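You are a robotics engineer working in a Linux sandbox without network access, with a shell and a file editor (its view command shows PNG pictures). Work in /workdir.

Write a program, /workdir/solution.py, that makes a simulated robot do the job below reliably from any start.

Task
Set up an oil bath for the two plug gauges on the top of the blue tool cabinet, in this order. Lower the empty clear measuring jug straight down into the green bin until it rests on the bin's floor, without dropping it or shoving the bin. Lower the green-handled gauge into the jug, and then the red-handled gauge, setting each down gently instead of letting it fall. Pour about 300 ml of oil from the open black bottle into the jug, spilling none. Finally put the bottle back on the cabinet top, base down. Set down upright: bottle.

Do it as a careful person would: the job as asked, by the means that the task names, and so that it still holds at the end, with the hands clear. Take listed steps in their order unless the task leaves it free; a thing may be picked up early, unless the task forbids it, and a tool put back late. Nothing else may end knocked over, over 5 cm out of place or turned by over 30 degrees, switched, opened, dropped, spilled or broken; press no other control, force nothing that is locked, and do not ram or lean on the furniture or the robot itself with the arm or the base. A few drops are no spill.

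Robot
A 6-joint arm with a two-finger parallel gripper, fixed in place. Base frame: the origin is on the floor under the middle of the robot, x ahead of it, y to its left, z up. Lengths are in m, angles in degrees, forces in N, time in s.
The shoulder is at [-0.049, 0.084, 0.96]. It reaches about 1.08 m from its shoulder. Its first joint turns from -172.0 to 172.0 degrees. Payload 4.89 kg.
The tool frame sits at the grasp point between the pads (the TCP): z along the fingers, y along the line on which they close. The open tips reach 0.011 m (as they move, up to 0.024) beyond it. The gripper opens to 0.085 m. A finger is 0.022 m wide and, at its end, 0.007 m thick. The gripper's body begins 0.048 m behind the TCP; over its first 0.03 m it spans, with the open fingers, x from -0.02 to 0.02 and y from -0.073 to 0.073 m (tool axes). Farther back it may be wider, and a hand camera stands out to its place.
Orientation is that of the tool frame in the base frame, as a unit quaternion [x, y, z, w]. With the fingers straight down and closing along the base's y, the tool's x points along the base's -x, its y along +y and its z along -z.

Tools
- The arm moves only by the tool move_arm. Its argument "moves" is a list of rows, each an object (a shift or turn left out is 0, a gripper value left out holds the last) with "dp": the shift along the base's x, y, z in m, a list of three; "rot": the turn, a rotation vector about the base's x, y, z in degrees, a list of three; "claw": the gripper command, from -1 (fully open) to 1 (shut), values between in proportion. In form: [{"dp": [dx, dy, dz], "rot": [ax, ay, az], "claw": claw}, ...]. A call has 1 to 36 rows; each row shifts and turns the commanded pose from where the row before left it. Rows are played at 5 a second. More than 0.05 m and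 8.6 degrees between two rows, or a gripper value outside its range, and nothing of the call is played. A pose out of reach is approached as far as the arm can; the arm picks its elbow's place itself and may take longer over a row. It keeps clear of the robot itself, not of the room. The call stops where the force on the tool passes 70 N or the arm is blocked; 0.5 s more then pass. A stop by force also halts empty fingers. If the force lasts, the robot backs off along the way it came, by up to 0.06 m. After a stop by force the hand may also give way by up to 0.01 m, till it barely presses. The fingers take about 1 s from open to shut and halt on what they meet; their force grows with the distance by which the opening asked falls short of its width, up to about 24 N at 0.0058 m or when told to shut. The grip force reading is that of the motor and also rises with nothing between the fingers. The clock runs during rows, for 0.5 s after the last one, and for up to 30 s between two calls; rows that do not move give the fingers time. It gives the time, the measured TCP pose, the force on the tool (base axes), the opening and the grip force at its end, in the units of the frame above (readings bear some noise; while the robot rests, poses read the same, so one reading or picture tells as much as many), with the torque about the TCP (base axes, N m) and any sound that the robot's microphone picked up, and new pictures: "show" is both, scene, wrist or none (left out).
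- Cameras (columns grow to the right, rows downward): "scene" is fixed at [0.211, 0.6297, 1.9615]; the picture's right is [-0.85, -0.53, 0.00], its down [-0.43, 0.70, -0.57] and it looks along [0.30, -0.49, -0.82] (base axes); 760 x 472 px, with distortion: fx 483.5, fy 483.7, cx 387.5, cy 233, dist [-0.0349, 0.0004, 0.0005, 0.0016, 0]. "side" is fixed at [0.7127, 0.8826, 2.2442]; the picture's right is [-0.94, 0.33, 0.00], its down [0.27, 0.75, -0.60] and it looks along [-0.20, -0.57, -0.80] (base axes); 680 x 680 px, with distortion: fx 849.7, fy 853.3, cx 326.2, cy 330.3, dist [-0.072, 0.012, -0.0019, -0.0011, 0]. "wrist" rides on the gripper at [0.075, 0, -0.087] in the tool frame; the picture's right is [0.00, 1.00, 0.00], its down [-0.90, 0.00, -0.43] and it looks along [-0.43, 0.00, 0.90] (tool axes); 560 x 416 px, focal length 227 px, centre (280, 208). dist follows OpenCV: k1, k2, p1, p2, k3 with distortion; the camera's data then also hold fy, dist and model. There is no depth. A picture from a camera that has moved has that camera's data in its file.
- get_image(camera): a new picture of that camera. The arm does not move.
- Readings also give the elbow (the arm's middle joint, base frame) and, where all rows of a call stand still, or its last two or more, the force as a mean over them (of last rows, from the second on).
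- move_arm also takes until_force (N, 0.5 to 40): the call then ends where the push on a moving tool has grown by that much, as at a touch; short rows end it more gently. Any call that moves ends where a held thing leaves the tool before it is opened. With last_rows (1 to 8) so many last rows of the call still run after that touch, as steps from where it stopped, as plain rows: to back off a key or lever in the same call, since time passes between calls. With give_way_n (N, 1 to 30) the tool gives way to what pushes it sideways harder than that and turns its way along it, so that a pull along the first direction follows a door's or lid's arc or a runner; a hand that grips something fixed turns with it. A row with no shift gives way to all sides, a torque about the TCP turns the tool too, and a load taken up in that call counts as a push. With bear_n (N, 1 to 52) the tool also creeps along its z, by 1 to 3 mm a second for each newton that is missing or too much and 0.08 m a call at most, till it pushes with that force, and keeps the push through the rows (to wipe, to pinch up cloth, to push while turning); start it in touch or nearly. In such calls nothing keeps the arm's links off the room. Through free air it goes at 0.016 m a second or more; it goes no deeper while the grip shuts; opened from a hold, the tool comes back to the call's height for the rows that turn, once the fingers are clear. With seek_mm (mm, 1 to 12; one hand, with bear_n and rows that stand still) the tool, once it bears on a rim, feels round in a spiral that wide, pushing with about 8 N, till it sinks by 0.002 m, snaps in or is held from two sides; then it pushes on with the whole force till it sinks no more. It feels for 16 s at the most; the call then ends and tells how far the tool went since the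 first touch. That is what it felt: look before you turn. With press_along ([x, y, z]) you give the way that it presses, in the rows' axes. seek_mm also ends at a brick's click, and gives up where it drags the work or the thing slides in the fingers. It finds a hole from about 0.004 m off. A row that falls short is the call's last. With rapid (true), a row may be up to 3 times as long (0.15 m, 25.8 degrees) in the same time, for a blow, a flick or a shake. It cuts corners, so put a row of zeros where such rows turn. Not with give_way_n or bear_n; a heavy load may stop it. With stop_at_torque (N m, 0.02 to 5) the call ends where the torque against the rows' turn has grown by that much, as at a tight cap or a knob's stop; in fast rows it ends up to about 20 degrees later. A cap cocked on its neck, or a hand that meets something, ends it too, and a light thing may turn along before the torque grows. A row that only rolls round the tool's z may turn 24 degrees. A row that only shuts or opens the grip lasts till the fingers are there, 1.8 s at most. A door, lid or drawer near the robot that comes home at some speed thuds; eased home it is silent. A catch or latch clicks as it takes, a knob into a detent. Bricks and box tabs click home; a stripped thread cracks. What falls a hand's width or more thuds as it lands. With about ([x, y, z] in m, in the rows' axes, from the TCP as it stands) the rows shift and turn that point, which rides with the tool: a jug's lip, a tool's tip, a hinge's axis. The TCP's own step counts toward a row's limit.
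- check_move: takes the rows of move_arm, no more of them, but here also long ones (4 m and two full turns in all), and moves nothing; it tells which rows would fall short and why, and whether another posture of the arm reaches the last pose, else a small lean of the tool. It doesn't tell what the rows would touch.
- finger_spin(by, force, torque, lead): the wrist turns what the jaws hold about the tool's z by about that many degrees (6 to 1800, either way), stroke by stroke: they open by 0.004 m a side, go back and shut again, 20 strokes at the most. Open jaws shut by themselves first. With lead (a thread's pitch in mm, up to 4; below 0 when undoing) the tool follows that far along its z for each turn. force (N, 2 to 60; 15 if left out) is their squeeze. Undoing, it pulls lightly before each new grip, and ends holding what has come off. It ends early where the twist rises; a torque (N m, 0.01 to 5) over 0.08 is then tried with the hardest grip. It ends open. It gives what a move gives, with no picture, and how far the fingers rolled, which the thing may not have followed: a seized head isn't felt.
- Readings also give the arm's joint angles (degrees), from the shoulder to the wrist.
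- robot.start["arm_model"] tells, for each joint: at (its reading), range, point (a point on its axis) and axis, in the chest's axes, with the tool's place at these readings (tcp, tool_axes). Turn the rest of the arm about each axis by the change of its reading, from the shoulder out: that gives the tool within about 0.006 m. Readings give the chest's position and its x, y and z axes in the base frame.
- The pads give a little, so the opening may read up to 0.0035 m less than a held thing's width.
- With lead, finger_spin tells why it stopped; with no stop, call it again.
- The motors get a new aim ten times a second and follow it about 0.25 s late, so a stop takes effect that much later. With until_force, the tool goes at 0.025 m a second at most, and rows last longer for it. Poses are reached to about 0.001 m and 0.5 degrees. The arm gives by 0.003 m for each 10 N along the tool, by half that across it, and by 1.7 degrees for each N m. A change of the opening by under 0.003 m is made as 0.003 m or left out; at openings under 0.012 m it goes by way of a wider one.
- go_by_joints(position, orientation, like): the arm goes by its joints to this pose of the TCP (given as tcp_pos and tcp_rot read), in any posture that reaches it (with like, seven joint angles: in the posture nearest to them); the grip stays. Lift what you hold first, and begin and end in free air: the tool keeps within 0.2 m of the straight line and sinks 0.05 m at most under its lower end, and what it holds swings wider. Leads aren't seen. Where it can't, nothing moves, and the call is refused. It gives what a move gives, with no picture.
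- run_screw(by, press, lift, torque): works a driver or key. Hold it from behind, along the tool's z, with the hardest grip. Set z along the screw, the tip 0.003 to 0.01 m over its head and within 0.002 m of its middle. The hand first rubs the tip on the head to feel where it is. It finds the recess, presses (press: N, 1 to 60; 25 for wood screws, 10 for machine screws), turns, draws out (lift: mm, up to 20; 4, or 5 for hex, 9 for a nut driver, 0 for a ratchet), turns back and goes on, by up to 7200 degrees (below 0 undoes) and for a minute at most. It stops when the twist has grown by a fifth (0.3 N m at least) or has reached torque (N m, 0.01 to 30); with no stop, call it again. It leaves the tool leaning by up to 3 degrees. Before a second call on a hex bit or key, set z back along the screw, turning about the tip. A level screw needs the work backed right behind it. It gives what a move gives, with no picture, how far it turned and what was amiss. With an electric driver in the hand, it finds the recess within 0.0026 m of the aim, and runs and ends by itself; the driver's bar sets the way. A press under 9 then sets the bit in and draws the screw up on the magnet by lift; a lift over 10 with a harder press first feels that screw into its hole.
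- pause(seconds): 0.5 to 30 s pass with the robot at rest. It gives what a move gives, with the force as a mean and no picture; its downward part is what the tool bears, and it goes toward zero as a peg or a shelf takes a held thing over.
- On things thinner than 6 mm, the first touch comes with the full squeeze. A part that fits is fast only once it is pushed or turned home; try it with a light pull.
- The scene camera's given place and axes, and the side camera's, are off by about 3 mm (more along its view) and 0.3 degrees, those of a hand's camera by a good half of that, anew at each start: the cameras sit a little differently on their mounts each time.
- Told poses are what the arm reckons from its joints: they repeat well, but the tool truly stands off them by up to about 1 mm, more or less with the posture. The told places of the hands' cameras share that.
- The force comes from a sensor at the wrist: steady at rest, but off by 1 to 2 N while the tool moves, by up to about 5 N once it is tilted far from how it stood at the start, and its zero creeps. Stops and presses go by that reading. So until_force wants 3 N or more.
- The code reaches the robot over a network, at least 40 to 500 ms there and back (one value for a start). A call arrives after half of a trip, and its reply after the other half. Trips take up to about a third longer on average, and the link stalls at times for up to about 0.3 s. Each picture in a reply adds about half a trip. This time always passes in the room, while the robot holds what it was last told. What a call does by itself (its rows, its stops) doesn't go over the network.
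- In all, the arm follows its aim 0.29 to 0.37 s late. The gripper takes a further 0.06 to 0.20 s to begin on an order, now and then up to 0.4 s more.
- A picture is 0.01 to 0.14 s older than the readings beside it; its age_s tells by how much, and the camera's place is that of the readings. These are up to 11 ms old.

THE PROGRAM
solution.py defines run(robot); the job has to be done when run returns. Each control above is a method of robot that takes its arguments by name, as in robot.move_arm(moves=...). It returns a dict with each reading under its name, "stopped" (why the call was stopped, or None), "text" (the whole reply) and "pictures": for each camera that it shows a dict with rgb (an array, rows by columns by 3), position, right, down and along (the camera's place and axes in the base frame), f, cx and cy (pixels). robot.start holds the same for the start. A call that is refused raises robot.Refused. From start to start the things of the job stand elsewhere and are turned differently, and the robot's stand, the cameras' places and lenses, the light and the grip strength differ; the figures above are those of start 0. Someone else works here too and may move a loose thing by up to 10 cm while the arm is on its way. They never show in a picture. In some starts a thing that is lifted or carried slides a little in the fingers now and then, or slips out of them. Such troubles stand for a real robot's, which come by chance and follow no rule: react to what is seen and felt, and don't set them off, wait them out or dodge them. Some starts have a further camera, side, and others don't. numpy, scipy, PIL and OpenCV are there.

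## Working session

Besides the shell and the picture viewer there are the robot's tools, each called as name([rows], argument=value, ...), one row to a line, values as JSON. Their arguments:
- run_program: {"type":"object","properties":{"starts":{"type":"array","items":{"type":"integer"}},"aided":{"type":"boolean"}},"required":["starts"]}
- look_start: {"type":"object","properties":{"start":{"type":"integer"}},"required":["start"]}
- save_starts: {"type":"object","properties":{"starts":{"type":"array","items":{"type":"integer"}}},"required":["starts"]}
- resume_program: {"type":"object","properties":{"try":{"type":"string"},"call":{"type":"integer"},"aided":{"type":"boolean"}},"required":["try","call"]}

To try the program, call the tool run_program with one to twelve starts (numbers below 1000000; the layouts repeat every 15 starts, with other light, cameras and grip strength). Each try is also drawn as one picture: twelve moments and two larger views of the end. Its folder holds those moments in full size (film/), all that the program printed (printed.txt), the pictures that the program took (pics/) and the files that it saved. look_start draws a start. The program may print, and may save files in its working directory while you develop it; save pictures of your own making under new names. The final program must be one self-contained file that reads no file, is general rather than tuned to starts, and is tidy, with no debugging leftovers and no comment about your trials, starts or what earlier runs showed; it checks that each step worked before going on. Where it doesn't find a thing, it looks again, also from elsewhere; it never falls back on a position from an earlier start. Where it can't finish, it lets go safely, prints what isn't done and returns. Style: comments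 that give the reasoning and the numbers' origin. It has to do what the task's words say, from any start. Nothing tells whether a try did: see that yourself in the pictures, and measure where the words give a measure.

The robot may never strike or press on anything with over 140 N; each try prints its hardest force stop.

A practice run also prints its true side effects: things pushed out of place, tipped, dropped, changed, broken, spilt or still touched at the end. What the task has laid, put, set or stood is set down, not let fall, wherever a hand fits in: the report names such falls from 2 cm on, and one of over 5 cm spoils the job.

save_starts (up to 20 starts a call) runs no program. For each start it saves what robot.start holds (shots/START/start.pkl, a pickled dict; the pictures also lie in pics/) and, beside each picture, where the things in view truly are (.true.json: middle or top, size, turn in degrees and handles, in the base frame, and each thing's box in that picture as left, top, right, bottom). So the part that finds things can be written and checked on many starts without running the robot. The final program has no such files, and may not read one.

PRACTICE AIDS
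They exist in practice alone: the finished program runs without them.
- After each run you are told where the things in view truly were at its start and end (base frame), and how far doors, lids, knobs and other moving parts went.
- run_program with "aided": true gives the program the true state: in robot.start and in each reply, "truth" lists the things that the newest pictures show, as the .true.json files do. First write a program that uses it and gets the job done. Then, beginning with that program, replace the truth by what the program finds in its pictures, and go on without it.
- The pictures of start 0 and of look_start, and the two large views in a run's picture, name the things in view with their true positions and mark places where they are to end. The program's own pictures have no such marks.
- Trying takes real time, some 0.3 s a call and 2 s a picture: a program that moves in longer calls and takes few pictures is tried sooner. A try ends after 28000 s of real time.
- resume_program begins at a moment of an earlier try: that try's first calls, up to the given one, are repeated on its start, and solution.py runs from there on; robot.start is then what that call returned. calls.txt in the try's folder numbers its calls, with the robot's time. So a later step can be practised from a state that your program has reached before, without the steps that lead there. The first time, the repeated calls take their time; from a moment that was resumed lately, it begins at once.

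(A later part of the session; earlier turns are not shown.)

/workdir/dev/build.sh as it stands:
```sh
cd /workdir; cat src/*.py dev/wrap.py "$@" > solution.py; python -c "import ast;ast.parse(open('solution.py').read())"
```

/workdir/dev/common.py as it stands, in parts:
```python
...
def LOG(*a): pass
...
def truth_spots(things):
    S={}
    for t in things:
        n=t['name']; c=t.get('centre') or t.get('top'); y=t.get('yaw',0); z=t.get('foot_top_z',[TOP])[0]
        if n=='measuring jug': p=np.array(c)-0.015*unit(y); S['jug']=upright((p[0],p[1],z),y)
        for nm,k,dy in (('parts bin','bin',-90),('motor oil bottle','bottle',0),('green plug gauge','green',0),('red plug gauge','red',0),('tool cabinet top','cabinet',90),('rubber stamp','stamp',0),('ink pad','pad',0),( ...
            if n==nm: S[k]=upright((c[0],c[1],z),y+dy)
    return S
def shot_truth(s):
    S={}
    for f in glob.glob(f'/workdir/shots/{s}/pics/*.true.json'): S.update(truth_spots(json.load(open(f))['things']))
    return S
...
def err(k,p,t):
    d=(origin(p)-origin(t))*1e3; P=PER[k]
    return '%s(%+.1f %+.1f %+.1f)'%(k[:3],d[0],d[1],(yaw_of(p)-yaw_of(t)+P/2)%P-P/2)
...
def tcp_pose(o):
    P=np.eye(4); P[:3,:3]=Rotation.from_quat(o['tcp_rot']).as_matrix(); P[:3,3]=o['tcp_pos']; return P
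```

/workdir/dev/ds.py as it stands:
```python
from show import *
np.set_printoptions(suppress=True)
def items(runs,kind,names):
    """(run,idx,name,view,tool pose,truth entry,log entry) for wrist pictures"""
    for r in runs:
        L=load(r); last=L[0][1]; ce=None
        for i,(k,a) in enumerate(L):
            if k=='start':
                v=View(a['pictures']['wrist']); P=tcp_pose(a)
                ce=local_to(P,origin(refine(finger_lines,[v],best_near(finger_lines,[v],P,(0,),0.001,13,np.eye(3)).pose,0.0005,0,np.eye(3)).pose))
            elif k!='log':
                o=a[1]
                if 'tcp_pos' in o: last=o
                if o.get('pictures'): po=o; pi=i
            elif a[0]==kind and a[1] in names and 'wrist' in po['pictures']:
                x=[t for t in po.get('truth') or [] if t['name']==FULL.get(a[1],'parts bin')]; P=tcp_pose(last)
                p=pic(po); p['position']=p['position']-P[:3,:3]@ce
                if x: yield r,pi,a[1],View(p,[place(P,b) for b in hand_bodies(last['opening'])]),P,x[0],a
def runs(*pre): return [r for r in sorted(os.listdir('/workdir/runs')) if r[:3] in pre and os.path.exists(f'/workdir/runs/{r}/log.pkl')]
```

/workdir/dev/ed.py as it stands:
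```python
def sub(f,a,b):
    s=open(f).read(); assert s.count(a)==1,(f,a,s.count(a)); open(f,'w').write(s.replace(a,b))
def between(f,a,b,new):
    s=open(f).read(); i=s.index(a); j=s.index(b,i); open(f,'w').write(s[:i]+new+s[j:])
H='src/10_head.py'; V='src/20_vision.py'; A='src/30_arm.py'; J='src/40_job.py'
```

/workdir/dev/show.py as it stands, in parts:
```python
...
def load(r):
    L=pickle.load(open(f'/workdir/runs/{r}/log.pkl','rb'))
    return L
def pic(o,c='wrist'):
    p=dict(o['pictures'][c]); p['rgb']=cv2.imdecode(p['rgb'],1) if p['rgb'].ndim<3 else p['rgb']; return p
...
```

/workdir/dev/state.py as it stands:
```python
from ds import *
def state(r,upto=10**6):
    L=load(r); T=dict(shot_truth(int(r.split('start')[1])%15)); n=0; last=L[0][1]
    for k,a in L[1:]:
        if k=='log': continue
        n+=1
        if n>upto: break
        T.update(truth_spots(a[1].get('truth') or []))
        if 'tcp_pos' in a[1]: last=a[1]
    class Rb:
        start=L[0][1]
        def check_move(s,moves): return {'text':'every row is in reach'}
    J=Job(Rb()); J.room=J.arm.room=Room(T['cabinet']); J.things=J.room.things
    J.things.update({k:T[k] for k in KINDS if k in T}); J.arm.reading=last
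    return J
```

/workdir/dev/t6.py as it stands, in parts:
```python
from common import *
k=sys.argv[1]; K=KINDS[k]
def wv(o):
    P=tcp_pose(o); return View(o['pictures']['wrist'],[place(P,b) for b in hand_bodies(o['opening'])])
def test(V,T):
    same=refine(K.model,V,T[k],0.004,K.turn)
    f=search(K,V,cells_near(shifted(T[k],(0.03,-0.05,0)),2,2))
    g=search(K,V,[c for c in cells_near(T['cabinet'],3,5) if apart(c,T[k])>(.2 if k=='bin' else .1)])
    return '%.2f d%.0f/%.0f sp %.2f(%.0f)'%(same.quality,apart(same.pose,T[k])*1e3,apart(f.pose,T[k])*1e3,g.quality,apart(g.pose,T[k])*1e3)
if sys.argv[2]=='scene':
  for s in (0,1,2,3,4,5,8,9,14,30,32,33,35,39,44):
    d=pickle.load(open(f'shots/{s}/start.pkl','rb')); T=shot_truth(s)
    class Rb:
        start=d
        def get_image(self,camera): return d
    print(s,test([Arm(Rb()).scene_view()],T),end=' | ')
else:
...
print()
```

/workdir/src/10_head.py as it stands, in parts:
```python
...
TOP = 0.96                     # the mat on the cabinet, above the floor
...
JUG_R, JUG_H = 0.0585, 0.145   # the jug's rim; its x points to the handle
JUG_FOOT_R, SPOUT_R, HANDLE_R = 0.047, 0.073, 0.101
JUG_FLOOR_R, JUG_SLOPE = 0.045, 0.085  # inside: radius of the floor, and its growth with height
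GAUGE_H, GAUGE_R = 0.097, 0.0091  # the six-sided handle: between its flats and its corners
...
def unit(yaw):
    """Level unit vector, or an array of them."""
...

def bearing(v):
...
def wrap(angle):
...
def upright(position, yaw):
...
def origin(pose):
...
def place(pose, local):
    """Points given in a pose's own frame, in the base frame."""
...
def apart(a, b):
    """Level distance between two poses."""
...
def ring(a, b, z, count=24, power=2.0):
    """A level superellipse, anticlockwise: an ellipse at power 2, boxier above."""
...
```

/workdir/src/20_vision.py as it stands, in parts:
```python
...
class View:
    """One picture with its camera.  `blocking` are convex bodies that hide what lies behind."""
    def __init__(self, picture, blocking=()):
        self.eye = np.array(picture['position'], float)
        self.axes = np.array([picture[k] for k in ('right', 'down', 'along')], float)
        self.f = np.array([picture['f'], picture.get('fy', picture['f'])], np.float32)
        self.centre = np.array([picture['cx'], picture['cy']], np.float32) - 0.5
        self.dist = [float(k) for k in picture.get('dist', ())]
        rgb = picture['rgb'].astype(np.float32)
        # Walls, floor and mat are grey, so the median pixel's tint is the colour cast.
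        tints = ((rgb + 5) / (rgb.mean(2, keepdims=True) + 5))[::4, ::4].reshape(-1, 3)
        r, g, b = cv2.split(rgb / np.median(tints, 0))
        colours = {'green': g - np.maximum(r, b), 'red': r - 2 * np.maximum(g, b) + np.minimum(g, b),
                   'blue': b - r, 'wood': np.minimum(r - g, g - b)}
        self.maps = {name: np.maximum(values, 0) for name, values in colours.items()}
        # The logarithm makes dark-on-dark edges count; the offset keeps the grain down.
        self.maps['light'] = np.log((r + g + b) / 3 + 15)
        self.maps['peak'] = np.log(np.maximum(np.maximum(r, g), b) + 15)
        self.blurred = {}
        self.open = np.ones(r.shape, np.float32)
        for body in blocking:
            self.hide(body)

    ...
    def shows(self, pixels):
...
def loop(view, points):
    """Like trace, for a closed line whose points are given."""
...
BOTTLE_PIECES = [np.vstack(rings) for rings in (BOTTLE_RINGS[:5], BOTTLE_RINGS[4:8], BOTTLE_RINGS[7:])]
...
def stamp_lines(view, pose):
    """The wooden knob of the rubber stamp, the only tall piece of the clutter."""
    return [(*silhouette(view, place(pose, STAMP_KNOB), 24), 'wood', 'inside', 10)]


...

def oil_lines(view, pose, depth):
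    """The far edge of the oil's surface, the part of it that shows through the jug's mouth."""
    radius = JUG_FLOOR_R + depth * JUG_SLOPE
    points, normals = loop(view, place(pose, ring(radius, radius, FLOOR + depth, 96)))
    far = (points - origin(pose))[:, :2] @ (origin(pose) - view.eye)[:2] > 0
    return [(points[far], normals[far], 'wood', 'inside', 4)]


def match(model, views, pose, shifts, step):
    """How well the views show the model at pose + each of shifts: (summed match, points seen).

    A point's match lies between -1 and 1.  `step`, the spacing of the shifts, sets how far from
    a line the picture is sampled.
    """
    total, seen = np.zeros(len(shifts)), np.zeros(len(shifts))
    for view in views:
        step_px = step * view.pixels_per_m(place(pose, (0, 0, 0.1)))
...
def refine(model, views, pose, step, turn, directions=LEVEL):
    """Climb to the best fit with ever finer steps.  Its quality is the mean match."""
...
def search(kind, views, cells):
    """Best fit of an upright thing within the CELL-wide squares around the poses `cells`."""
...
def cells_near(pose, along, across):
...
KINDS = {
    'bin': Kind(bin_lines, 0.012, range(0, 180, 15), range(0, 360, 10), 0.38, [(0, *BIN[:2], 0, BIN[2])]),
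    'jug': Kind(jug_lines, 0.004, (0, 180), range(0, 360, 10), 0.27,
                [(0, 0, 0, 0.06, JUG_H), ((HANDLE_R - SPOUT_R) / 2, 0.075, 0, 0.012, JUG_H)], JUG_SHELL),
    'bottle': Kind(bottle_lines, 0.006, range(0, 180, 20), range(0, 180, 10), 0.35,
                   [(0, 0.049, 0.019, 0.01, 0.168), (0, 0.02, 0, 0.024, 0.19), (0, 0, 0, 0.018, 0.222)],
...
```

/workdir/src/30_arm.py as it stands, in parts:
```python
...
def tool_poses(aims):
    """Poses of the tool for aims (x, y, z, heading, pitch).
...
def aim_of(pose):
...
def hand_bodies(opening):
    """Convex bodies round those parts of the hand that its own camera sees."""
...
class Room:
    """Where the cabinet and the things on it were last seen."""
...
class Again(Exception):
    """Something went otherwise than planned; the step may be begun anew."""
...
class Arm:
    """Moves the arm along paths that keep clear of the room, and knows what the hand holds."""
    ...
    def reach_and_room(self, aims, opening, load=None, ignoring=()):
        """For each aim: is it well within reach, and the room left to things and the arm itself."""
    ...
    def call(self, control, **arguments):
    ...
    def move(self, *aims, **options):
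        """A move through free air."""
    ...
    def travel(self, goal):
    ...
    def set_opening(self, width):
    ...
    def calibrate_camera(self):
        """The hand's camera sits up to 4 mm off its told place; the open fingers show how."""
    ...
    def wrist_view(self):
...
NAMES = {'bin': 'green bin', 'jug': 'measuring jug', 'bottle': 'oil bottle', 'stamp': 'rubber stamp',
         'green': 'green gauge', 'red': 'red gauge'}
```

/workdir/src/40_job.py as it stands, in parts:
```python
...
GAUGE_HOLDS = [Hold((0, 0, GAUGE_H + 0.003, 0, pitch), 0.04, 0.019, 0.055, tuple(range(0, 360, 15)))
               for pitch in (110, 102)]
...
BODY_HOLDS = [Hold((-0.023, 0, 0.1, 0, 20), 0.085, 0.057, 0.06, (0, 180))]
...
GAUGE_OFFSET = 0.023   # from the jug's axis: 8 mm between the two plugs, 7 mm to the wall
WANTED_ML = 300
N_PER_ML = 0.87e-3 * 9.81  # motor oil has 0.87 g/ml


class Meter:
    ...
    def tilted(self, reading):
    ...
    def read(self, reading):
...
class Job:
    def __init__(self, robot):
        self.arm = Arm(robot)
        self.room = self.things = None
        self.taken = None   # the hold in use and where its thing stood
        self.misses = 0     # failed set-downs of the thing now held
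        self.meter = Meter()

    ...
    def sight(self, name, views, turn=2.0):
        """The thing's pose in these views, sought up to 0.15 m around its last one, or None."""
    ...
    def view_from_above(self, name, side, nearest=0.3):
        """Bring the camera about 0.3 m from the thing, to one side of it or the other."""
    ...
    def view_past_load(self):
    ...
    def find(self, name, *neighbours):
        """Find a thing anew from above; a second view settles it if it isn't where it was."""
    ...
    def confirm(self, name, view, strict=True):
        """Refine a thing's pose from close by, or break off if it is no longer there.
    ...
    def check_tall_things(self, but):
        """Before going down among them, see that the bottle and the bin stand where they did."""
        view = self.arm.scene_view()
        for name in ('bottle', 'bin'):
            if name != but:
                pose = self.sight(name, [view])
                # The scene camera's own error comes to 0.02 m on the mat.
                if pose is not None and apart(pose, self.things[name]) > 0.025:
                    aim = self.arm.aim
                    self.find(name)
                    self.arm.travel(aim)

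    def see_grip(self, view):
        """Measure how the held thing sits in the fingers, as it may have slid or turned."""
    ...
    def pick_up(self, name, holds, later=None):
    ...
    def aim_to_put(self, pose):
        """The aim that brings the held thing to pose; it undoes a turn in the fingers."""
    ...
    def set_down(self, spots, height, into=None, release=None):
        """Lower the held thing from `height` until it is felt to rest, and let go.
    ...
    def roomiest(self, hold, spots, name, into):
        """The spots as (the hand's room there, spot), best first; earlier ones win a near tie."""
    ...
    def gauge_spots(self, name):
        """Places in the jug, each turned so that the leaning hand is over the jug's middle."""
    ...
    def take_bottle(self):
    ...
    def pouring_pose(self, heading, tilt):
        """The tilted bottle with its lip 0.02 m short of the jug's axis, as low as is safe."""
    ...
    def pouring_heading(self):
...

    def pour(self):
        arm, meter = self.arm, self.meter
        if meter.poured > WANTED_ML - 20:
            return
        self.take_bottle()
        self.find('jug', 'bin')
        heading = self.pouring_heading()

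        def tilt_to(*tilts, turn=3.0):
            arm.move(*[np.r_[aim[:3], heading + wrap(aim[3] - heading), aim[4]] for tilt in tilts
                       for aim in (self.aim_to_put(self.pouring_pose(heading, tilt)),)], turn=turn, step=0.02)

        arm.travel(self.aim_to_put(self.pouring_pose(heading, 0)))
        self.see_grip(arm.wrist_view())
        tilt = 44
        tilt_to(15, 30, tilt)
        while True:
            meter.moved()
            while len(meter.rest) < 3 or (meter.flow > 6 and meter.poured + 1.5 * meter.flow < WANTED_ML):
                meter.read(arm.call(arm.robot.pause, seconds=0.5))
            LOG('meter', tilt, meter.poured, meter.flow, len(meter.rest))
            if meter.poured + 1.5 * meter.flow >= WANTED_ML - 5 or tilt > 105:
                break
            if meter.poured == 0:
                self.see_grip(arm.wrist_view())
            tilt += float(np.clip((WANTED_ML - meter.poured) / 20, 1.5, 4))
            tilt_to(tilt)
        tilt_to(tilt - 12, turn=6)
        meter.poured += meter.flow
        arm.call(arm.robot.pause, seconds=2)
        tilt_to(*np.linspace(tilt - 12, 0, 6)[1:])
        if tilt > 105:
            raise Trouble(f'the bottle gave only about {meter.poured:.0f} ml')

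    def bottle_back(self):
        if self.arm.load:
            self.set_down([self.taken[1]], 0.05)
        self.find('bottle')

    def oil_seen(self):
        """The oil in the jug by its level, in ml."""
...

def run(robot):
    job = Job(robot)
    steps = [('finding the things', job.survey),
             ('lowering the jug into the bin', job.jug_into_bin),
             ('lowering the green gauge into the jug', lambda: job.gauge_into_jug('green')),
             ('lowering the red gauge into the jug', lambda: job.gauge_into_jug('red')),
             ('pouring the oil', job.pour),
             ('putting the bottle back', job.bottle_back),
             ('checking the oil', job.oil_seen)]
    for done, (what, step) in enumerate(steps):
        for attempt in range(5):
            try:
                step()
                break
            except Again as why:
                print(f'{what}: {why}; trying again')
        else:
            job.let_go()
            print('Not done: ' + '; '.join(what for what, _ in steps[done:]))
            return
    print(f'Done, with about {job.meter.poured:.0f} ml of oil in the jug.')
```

```bash
cd /workdir; python - <<'E'
import sys; sys.path.insert(0,'dev')
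from ed import *
sub(V,"'wood': np.minimum(r - g, g - b)}","'yellow': np.minimum(r, g) - b}")
sub(V,"24), 'wood', 'inside', 10)]","24), 'yellow', 'inside', 12)]")
between(V,"def oil_lines","def match(",'''def oil_model(height):
    """The far edge of an oil surface at this height, which shows through the jug's mouth."""
    def lines(view, pose):
        radius = JUG_FLOOR_R + height * JUG_SLOPE
        points, normals = loop(view, place(pose, ring(radius, radius, height, 96)))
        far = abs(wrap(bearing(points - origin(pose)) - bearing(origin(pose) - view.eye))) < 60
        return [(points[far], normals[far], 'yellow', 'inside', 15)]
    return lines


''')
sub(H,"JUG_FLOOR_R, JUG_SLOPE = 0.045, 0.085  # inside: radius of the floor, and its growth with height","JUG_FLOOR_R, JUG_SLOPE = 0.046, 0.085  # inside: radius of the floor, and its growth with height\nJUG_MARKS = (0.0025, 0.0383, 0.054, 0.0685, 0.096), (0, 250, 375, 500, 750)  # heights, ml")
between(J,"    def pour(self):","def run(robot)",'''    def pour(self):
        arm, meter = self.arm, self.meter
        self.take_bottle()
        self.find('jug', 'bin')
        heading = self.pouring_heading()

        def tilt_to(*tilts, turn=3.0):
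            aims = [self.aim_to_put(self.pouring_pose(heading, tilt)) for tilt in tilts]
            for aim in aims:
                aim[3] = heading + wrap(aim[3] - heading)
            arm.move(*aims, turn=turn, step=0.02)

        arm.travel(self.aim_to_put(self.pouring_pose(heading, 0)))
        self.see_grip(arm.wrist_view())
        tilt = 44  # even a full bottle doesn't run yet
        tilt_to(15, 30, tilt)
        meter.tilted(arm.reading)
        try:
            while tilt < 108:
                while len(meter.rest) < 3 or (meter.flow > 4.5 and meter.promised < WANTED_ML - 5):
                    meter.read(arm.call(arm.robot.pause, seconds=0.5))
                LOG('meter', tilt, meter.poured, meter.flow, len(meter.rest))
                if meter.promised >= WANTED_ML - 10:
                    break
                if meter.flow < 1:
                    # The jug is largely behind the bottle now, but the bin that holds it shows.
                    self.confirm('bin', self.view_past_load(), strict=False)
                # Each degree lets out about 19 ml; 4 at a time keep the stream thin.
                tilt += float(np.clip((WANTED_ML - meter.poured) / 19, 1.5, 4))
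                tilt_to(tilt)
                meter.tilted(arm.reading)
        finally:
            if arm.load:
                # A quick tilt back cuts the stream; the last drops fall while the lip is still there.
                tilt_to(tilt - 12, turn=6)
                meter.tilted(arm.reading)
                arm.call(arm.robot.pause, seconds=2)
                tilt_to(*np.linspace(tilt - 12, 0, 6)[1:])

    def oil_seen(self):
        """The oil in the jug by its level, in ml, or None if the level doesn't show."""
        # Slanting views from opposite sides, so that an error in the jug's place cancels.
        views = self.view_from_above('jug', 5) + self.view_from_above('jug', -5)
        jug = self.sight('jug', views) if views else None
        if jug is None:
            return None
        heights, levels = np.arange(0.01, 0.09, 0.0005), []
        for view in views:
            totals, seen = np.array([match(oil_model(height), [view], jug, np.zeros((1, 3)), 0.001)
                                     for height in heights])[..., 0].T
            quality = totals / np.maximum(seen, 20)
            LOG('level', heights[quality.argmax()], quality.max(), self.meter.poured)
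            if quality.max() > 0.2:
                levels.append(heights[quality.argmax()])
        return np.interp(np.mean(levels), *JUG_MARKS) if len(levels) == 2 else None

    def oil_into_jug(self):
        if self.meter.poured < WANTED_ML - 25:
            self.pour()

    def bottle_back(self):
        if self.arm.load:
            self.set_down([self.taken[1]], 0.05)
        self.find('bottle')

    def check_oil(self):
        print('seen', self.oil_seen())


''')
sub(J,"job.pour)","job.oil_into_jug)"); sub(J,"job.oil_seen)]","job.check_oil)]")
E
cat > dev/x10.py <<'E'

def _run(robot):
    job = Job(robot); arm = job.arm
    arm.set_opening(0.085); arm.calibrate_camera()
    job.room = arm.room = Room(upright((0.618, 0.12, TOP), 0)); job.things = job.room.things
    jug = job.things['jug'] = upright(np.array((0.474, 0.375, TOP)) - 0.015 * unit(110), 110)
    job.things['bottle'] = upright((0.475, 0.182, TOP), 15)
    for k, p in dict(green=(.804, .239), red=(.789, .37), stamp=(.658, .3)).items(): job.things[k] = upright((*p, TOP), 0)
    print(job.oil_seen())
    # gauges into the oil, to see whether the level rises
    job.things['bin'] = upright((0.65, -0.129, TOP), -6)
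    for name in ('green', 'red'):
        job.find(name); job.pick_up(name, GAUGE_HOLDS); job.find('jug')
        job.set_down([s for r, s in job.roomiest(job.taken[0], job.gauge_spots(name), name, 'jug')], JUG_H + 0.025, 'jug', release=0.027)
        print(job.oil_seen())
E
bash dev/build.sh dev/x10.py; python dev/t6.py stamp wrist | tail -4 | cut -c1-300
```

```text
Traceback (most recent call last):
  File "/workdir/dev/t6.py", line 20, in <module>
    print(s,test([wv(o) for t,o in L if t==k][:2],T),end=' | ')
            ~~~~^^^^^^^^^^^^^^^^^^^^^^^^^^^^^^^^^^^^
  File "/workdir/dev/t6.py", line 6, in test
    same=refine(K.model,V,T[k],0.004,K.turn)
                          ~^^^
KeyError: 'stamp'
```

resume_program(try="017_start4", call=153, aided=true)

```text
start 4: the program ran to its end; ended at 337 s after 82 calls; force stops 0; side effects: none; picture: runs/019_start4/film.png
truly, at the start (base frame, m): measuring jug middle [0.474, 0.375, 1.032], turned 110.0 degrees; parts bin middle [0.65, -0.129, 1.022], turned 84.0 degrees; green plug gauge middle [0.804, 0.239, 1.008], turned 3.0 degrees; red plug gauge middle [0.789, 0.37, 1.008], turned -128.0 degrees; motor oil bottle middle [0.471, 0.182, 1.071], turned 13.0 degrees; tool cabinet top top [0.618, 0.12, 0.96], turned -90.0 degrees; box of panel pins middle [0.462, -0.441, 1.398], turned -85.0 degrees
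truly, at the end (base frame, m): measuring jug middle [0.473, 0.376, 1.032], turned 109.0 degrees; parts bin middle [0.65, -0.129, 1.022], turned 84.0 degrees; green plug gauge middle [0.5, 0.368, 1.012], turned 19.0 degrees; red plug gauge middle [0.458, 0.361, 1.012], turned 56.0 degrees; motor oil bottle middle [0.475, 0.182, 1.071], turned 15.0 degrees; tool cabinet top top [0.618, 0.12, 0.96], turned -90.0 degrees; rubber stamp middle [0.658, 0.3, 0.999], turned -90.0 degrees
truly, parts that move: top tool cabinet drawer slides from 0 (shut) to 375 (open) mm: 0 at the start, 0 to 0 on the way, 0 at the end; second tool cabinet drawer slides from 0 (shut) to 375 (open) mm: 0 at the start, 0 to 0 on the way, 0 at the end
311.3057324840767
349.12420382165635
379.31034482758656
```

```bash
cd /workdir; cat > dev/t22.py <<'E'
from state import *
for r in ('015_start4','014_start0','014_start1'):
    L=load(r); ce=[a[1] for kk,a in L if kk=='log' and a[0]=='camera'][0]; n=0; out=[]
    for k,a in L:
        if k in('log','start'): continue
        n+=1
        if 'tcp_rot' in a[1]: last=a[1]
        if k=='get_image' and 'wrist' in a[1]['pictures'] and abs(last['opening']-.057)<.003 and aim_of(tcp_pose(last))[4]>55:
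            J=state(r,n); P=tcp_pose(last); p=pic(a[1]); p['position']=np.array(p['position'])-P[:3,:3]@ce
            v=View(p,[place(P,b) for b in hand_bodies(.057)]+[place(P@np.linalg.inv(tool_poses(BODY_HOLDS[0].aim)),pc*(1.05,1.1,1)) for pc in BOTTLE_PIECES])
            s=''
            for nm in('bin','jug'):
                K=KINDS[nm]; same=refine(K.model,[v],J.things[nm],.003,0); o=search(K,[v],cells_near(J.things[nm],2,2))
                s+=' %s %.2f/%.2f r%.2f d%.0f/%.0f'%(nm,same.quality,o.quality,o.total/same.total,apart(same.pose,J.things[nm])*1e3,apart(o.pose,J.things[nm])*1e3)
            out.append(p['rgb']); print(r,round(aim_of(P)[4]-20),s)
cv2.imwrite('dev/m.png',np.hstack([out[0],out[-1]])[...,::-1])
E
python dev/t22.py
```

```text
015_start4 45  bin 0.09/0.09 r1.05 d2/3 jug 0.00/0.12 r380.25 d62/169
015_start4 52  bin 0.16/0.16 r0.99 d12/25 jug 0.01/0.15 r23.39 d47/166
015_start4 54  bin 0.17/0.18 r1.04 d12/42 jug 0.01/0.09 r18.94 d23/190
015_start4 59  bin 0.25/0.27 r1.08 d13/48 jug 0.05/0.13 r3.28 d1/129
015_start4 63  bin 0.24/0.23 r0.96 d7/47 jug 0.06/0.12 r2.64 d3/168
015_start4 67  bin 0.24/0.21 r0.87 d2/52 jug 0.07/0.14 r2.44 d1/168
015_start4 70  bin 0.19/0.19 r1.01 d17/52 jug 0.06/0.14 r2.70 d1/167
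015_start4 75  bin 0.15/0.16 r1.08 d9/48 jug 0.06/0.13 r2.72 d1/171
015_start4 79  bin 0.15/0.14 r0.96 d13/48 jug 0.03/0.14 r5.19 d3/172
014_start0 44  bin 0.12/0.14 r1.15 d2/72 jug 0.03/0.16 r7.12 d60/182
014_start0 48  bin 0.14/0.16 r1.18 d1/95 jug 0.02/0.17 r10.70 d51/157
014_start0 56  bin 0.20/0.22 r1.10 d2/2 jug 0.02/0.15 r14.61 d32/152
014_start0 61  bin 0.28/0.29 r1.04 d1/0 jug 0.05/0.14 r3.98 d14/166
014_start0 64  bin 0.25/0.26 r1.03 d1/0 jug 0.04/0.16 r4.31 d1/177
014_start0 69  bin 0.21/0.23 r1.08 d1/0 jug 0.05/0.19 r3.98 d3/133
014_start0 72  bin 0.18/0.19 r1.06 d1/1 jug 0.05/0.19 r3.65 d2/163
014_start1 44  bin 0.34/0.35 r1.02 d2/2 jug 0.04/0.14 r5.12 d5/142
014_start1 48  bin 0.36/0.37 r1.03 d2/2 jug 0.02/0.16 r10.94 d7/137
014_start1 52  bin 0.36/0.37 r1.03 d2/2 jug 0.06/0.14 r3.22 d6/179
014_start1 56  bin 0.30/0.30 r1.00 d1/1 jug 0.11/0.24 r2.12 d4/131
014_start1 60  bin 0.26/0.26 r1.01 d1/2 jug 0.12/0.14 r1.69 d6/165
014_start1 64  bin 0.23/0.24 r1.03 d1/2 jug 0.10/0.16 r2.13 d4/189
014_start1 68  bin 0.21/0.23 r1.09 d1/3 jug 0.06/0.13 r3.03 d2/132
014_start1 76  bin 0.14/0.15 r1.05 d1/4 jug 0.03/0.17 r6.39 d2/185
014_start1 79  bin 0.13/0.13 r1.02 d1/2 jug 0.03/0.17 r6.41 d2/180
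```

View /workdir/dev/m.png

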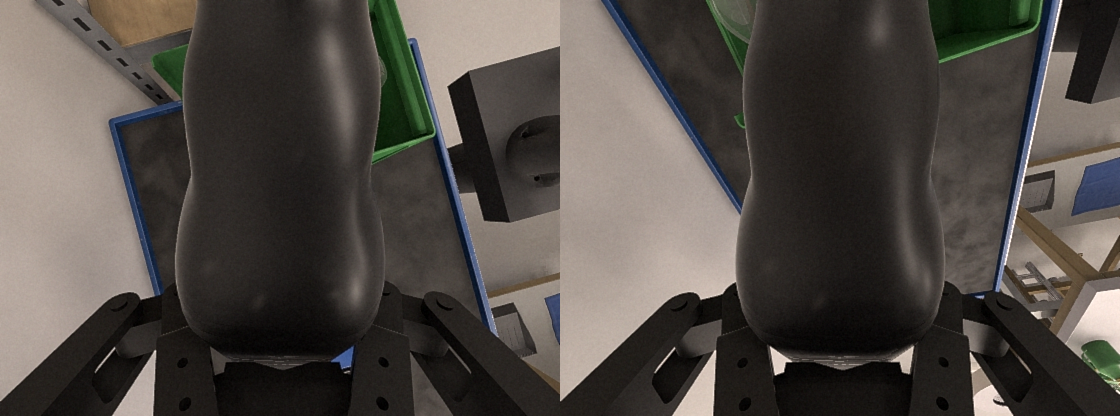

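```bash
cd /workdir; python - <<'E'
import sys; sys.path.insert(0,'dev')
from ed import *
sub(J,"""                    aim = self.arm.aim
                    self.find(name)
                    self.arm.travel(aim)
""","""                    aim, last = self.arm.aim, self.things[name]
                    self.find(name)
                    if apart(self.things[name], last) > 0.012:
                        raise Again(f'the {NAMES[name]} has been moved')
                    self.arm.travel(aim)
""")
sub(J,"""                if meter.flow < 1:
                    # The jug is largely behind the bottle now, but the bin that holds it shows.
                    self.confirm('bin', self.view_past_load(), strict=False)
""","""                if meter.poured == 0:
                    self.see_grip(arm.wrist_view())
""")
sub(J,"""        self.see_grip(arm.wrist_view())
        tilt = 44  # even""","""        self.check_tall_things(but='bottle')
        self.see_grip(arm.wrist_view())
        tilt = 44  # even""")
sub(J,"""            while tilt < 108:
""","""            while True:
""")
sub(J,"""                tilt += float(np.clip((WANTED_ML - meter.poured) / 19, 1.5, 4))
                tilt_to(tilt)
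""","""                further = tilt + np.clip((WANTED_ML - meter.poured) / 19, 1.5, 4)
                aim = self.aim_to_put(self.pouring_pose(heading, further))
                if further > 120 or arm.reach_and_room([aim], arm.opening, arm.load)[1] < Arm.TIGHT:
                    break
                tilt = further
                tilt_to(tilt)
""")
sub(J,"        return np.interp(np.mean(levels), *JUG_MARKS) if len(levels) == 2 else None","        return np.interp(np.mean(levels), *JUG_MARKS) - GAUGES_ML if len(levels) == 2 else None")
sub(J,"WANTED_ML = 300\n","WANTED_ML = 300\nGAUGES_ML = 63         # what the two gauges displace\n")
between(J,"    def oil_into_jug","def run(robot)",'''    def oil_into_jug(self):
        if self.meter.poured < WANTED_ML - 25:
            self.pour()

    def bottle_back(self):
        if self.arm.load:
            self.set_down([self.taken[1]], 0.05)
            self.find('bottle')

    def check_oil(self):
        """The level is good to about 25 ml, so it overrules the weighing only if far lower."""
        seen = self.oil_seen()
        print(f'Oil weighed out: {self.meter.poured:.0f} ml; by its level:',
              'not seen' if seen is None else f'{seen:.0f} ml')
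        if seen is not None and seen < self.meter.poured - 60:
            self.meter.poured = seen


''')
sub(J,"job.check_oil)]","job.check_oil),\n             ('topping up the oil', job.oil_into_jug),\n             ('putting the bottle back', job.bottle_back)]")
sub(J,"        self.misses = 0 ","        self.spot = None    # where the bottle is to be stood to get at it\n        self.misses = 0 ")
E
cat > dev/t23.py <<'E'
from show import *
# stamp from the survey views
for r in sys.argv[1:]:
    L=load(r); T=shot_truth(int(r.split('start')[1])%15); V=[]
    for k,a in L:
        if k in('log','start'): continue
        T.update({n:p for n,p in truth_spots(a[1].get('truth') or []).items() if n=='stamp'})
        if k=='get_image' and 'wrist' in a[1]['pictures'] and len(V)<4: V.append(View(pic(a[1])))
    f=search(KINDS['stamp'],V[1:],cells_near(T['cabinet'],3,5)); print(r,round(f.quality,2),err('stamp',f.pose,T['stamp']))
E
python dev/t23.py 015_start3 015_start4 015_start6 014_start0 014_start1; bash dev/build.sh
```

```text
015_start3 0.62 sta(+4.0 +3.5 +0.0)
015_start4 0.61 sta(+2.0 +0.5 +0.0)
015_start6 0.6 sta(+4.0 +0.5 +0.0)
014_start0 0.61 sta(+4.5 +6.0 +0.0)
014_start1 0.57 sta(-0.5 +1.5 +0.0)
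```

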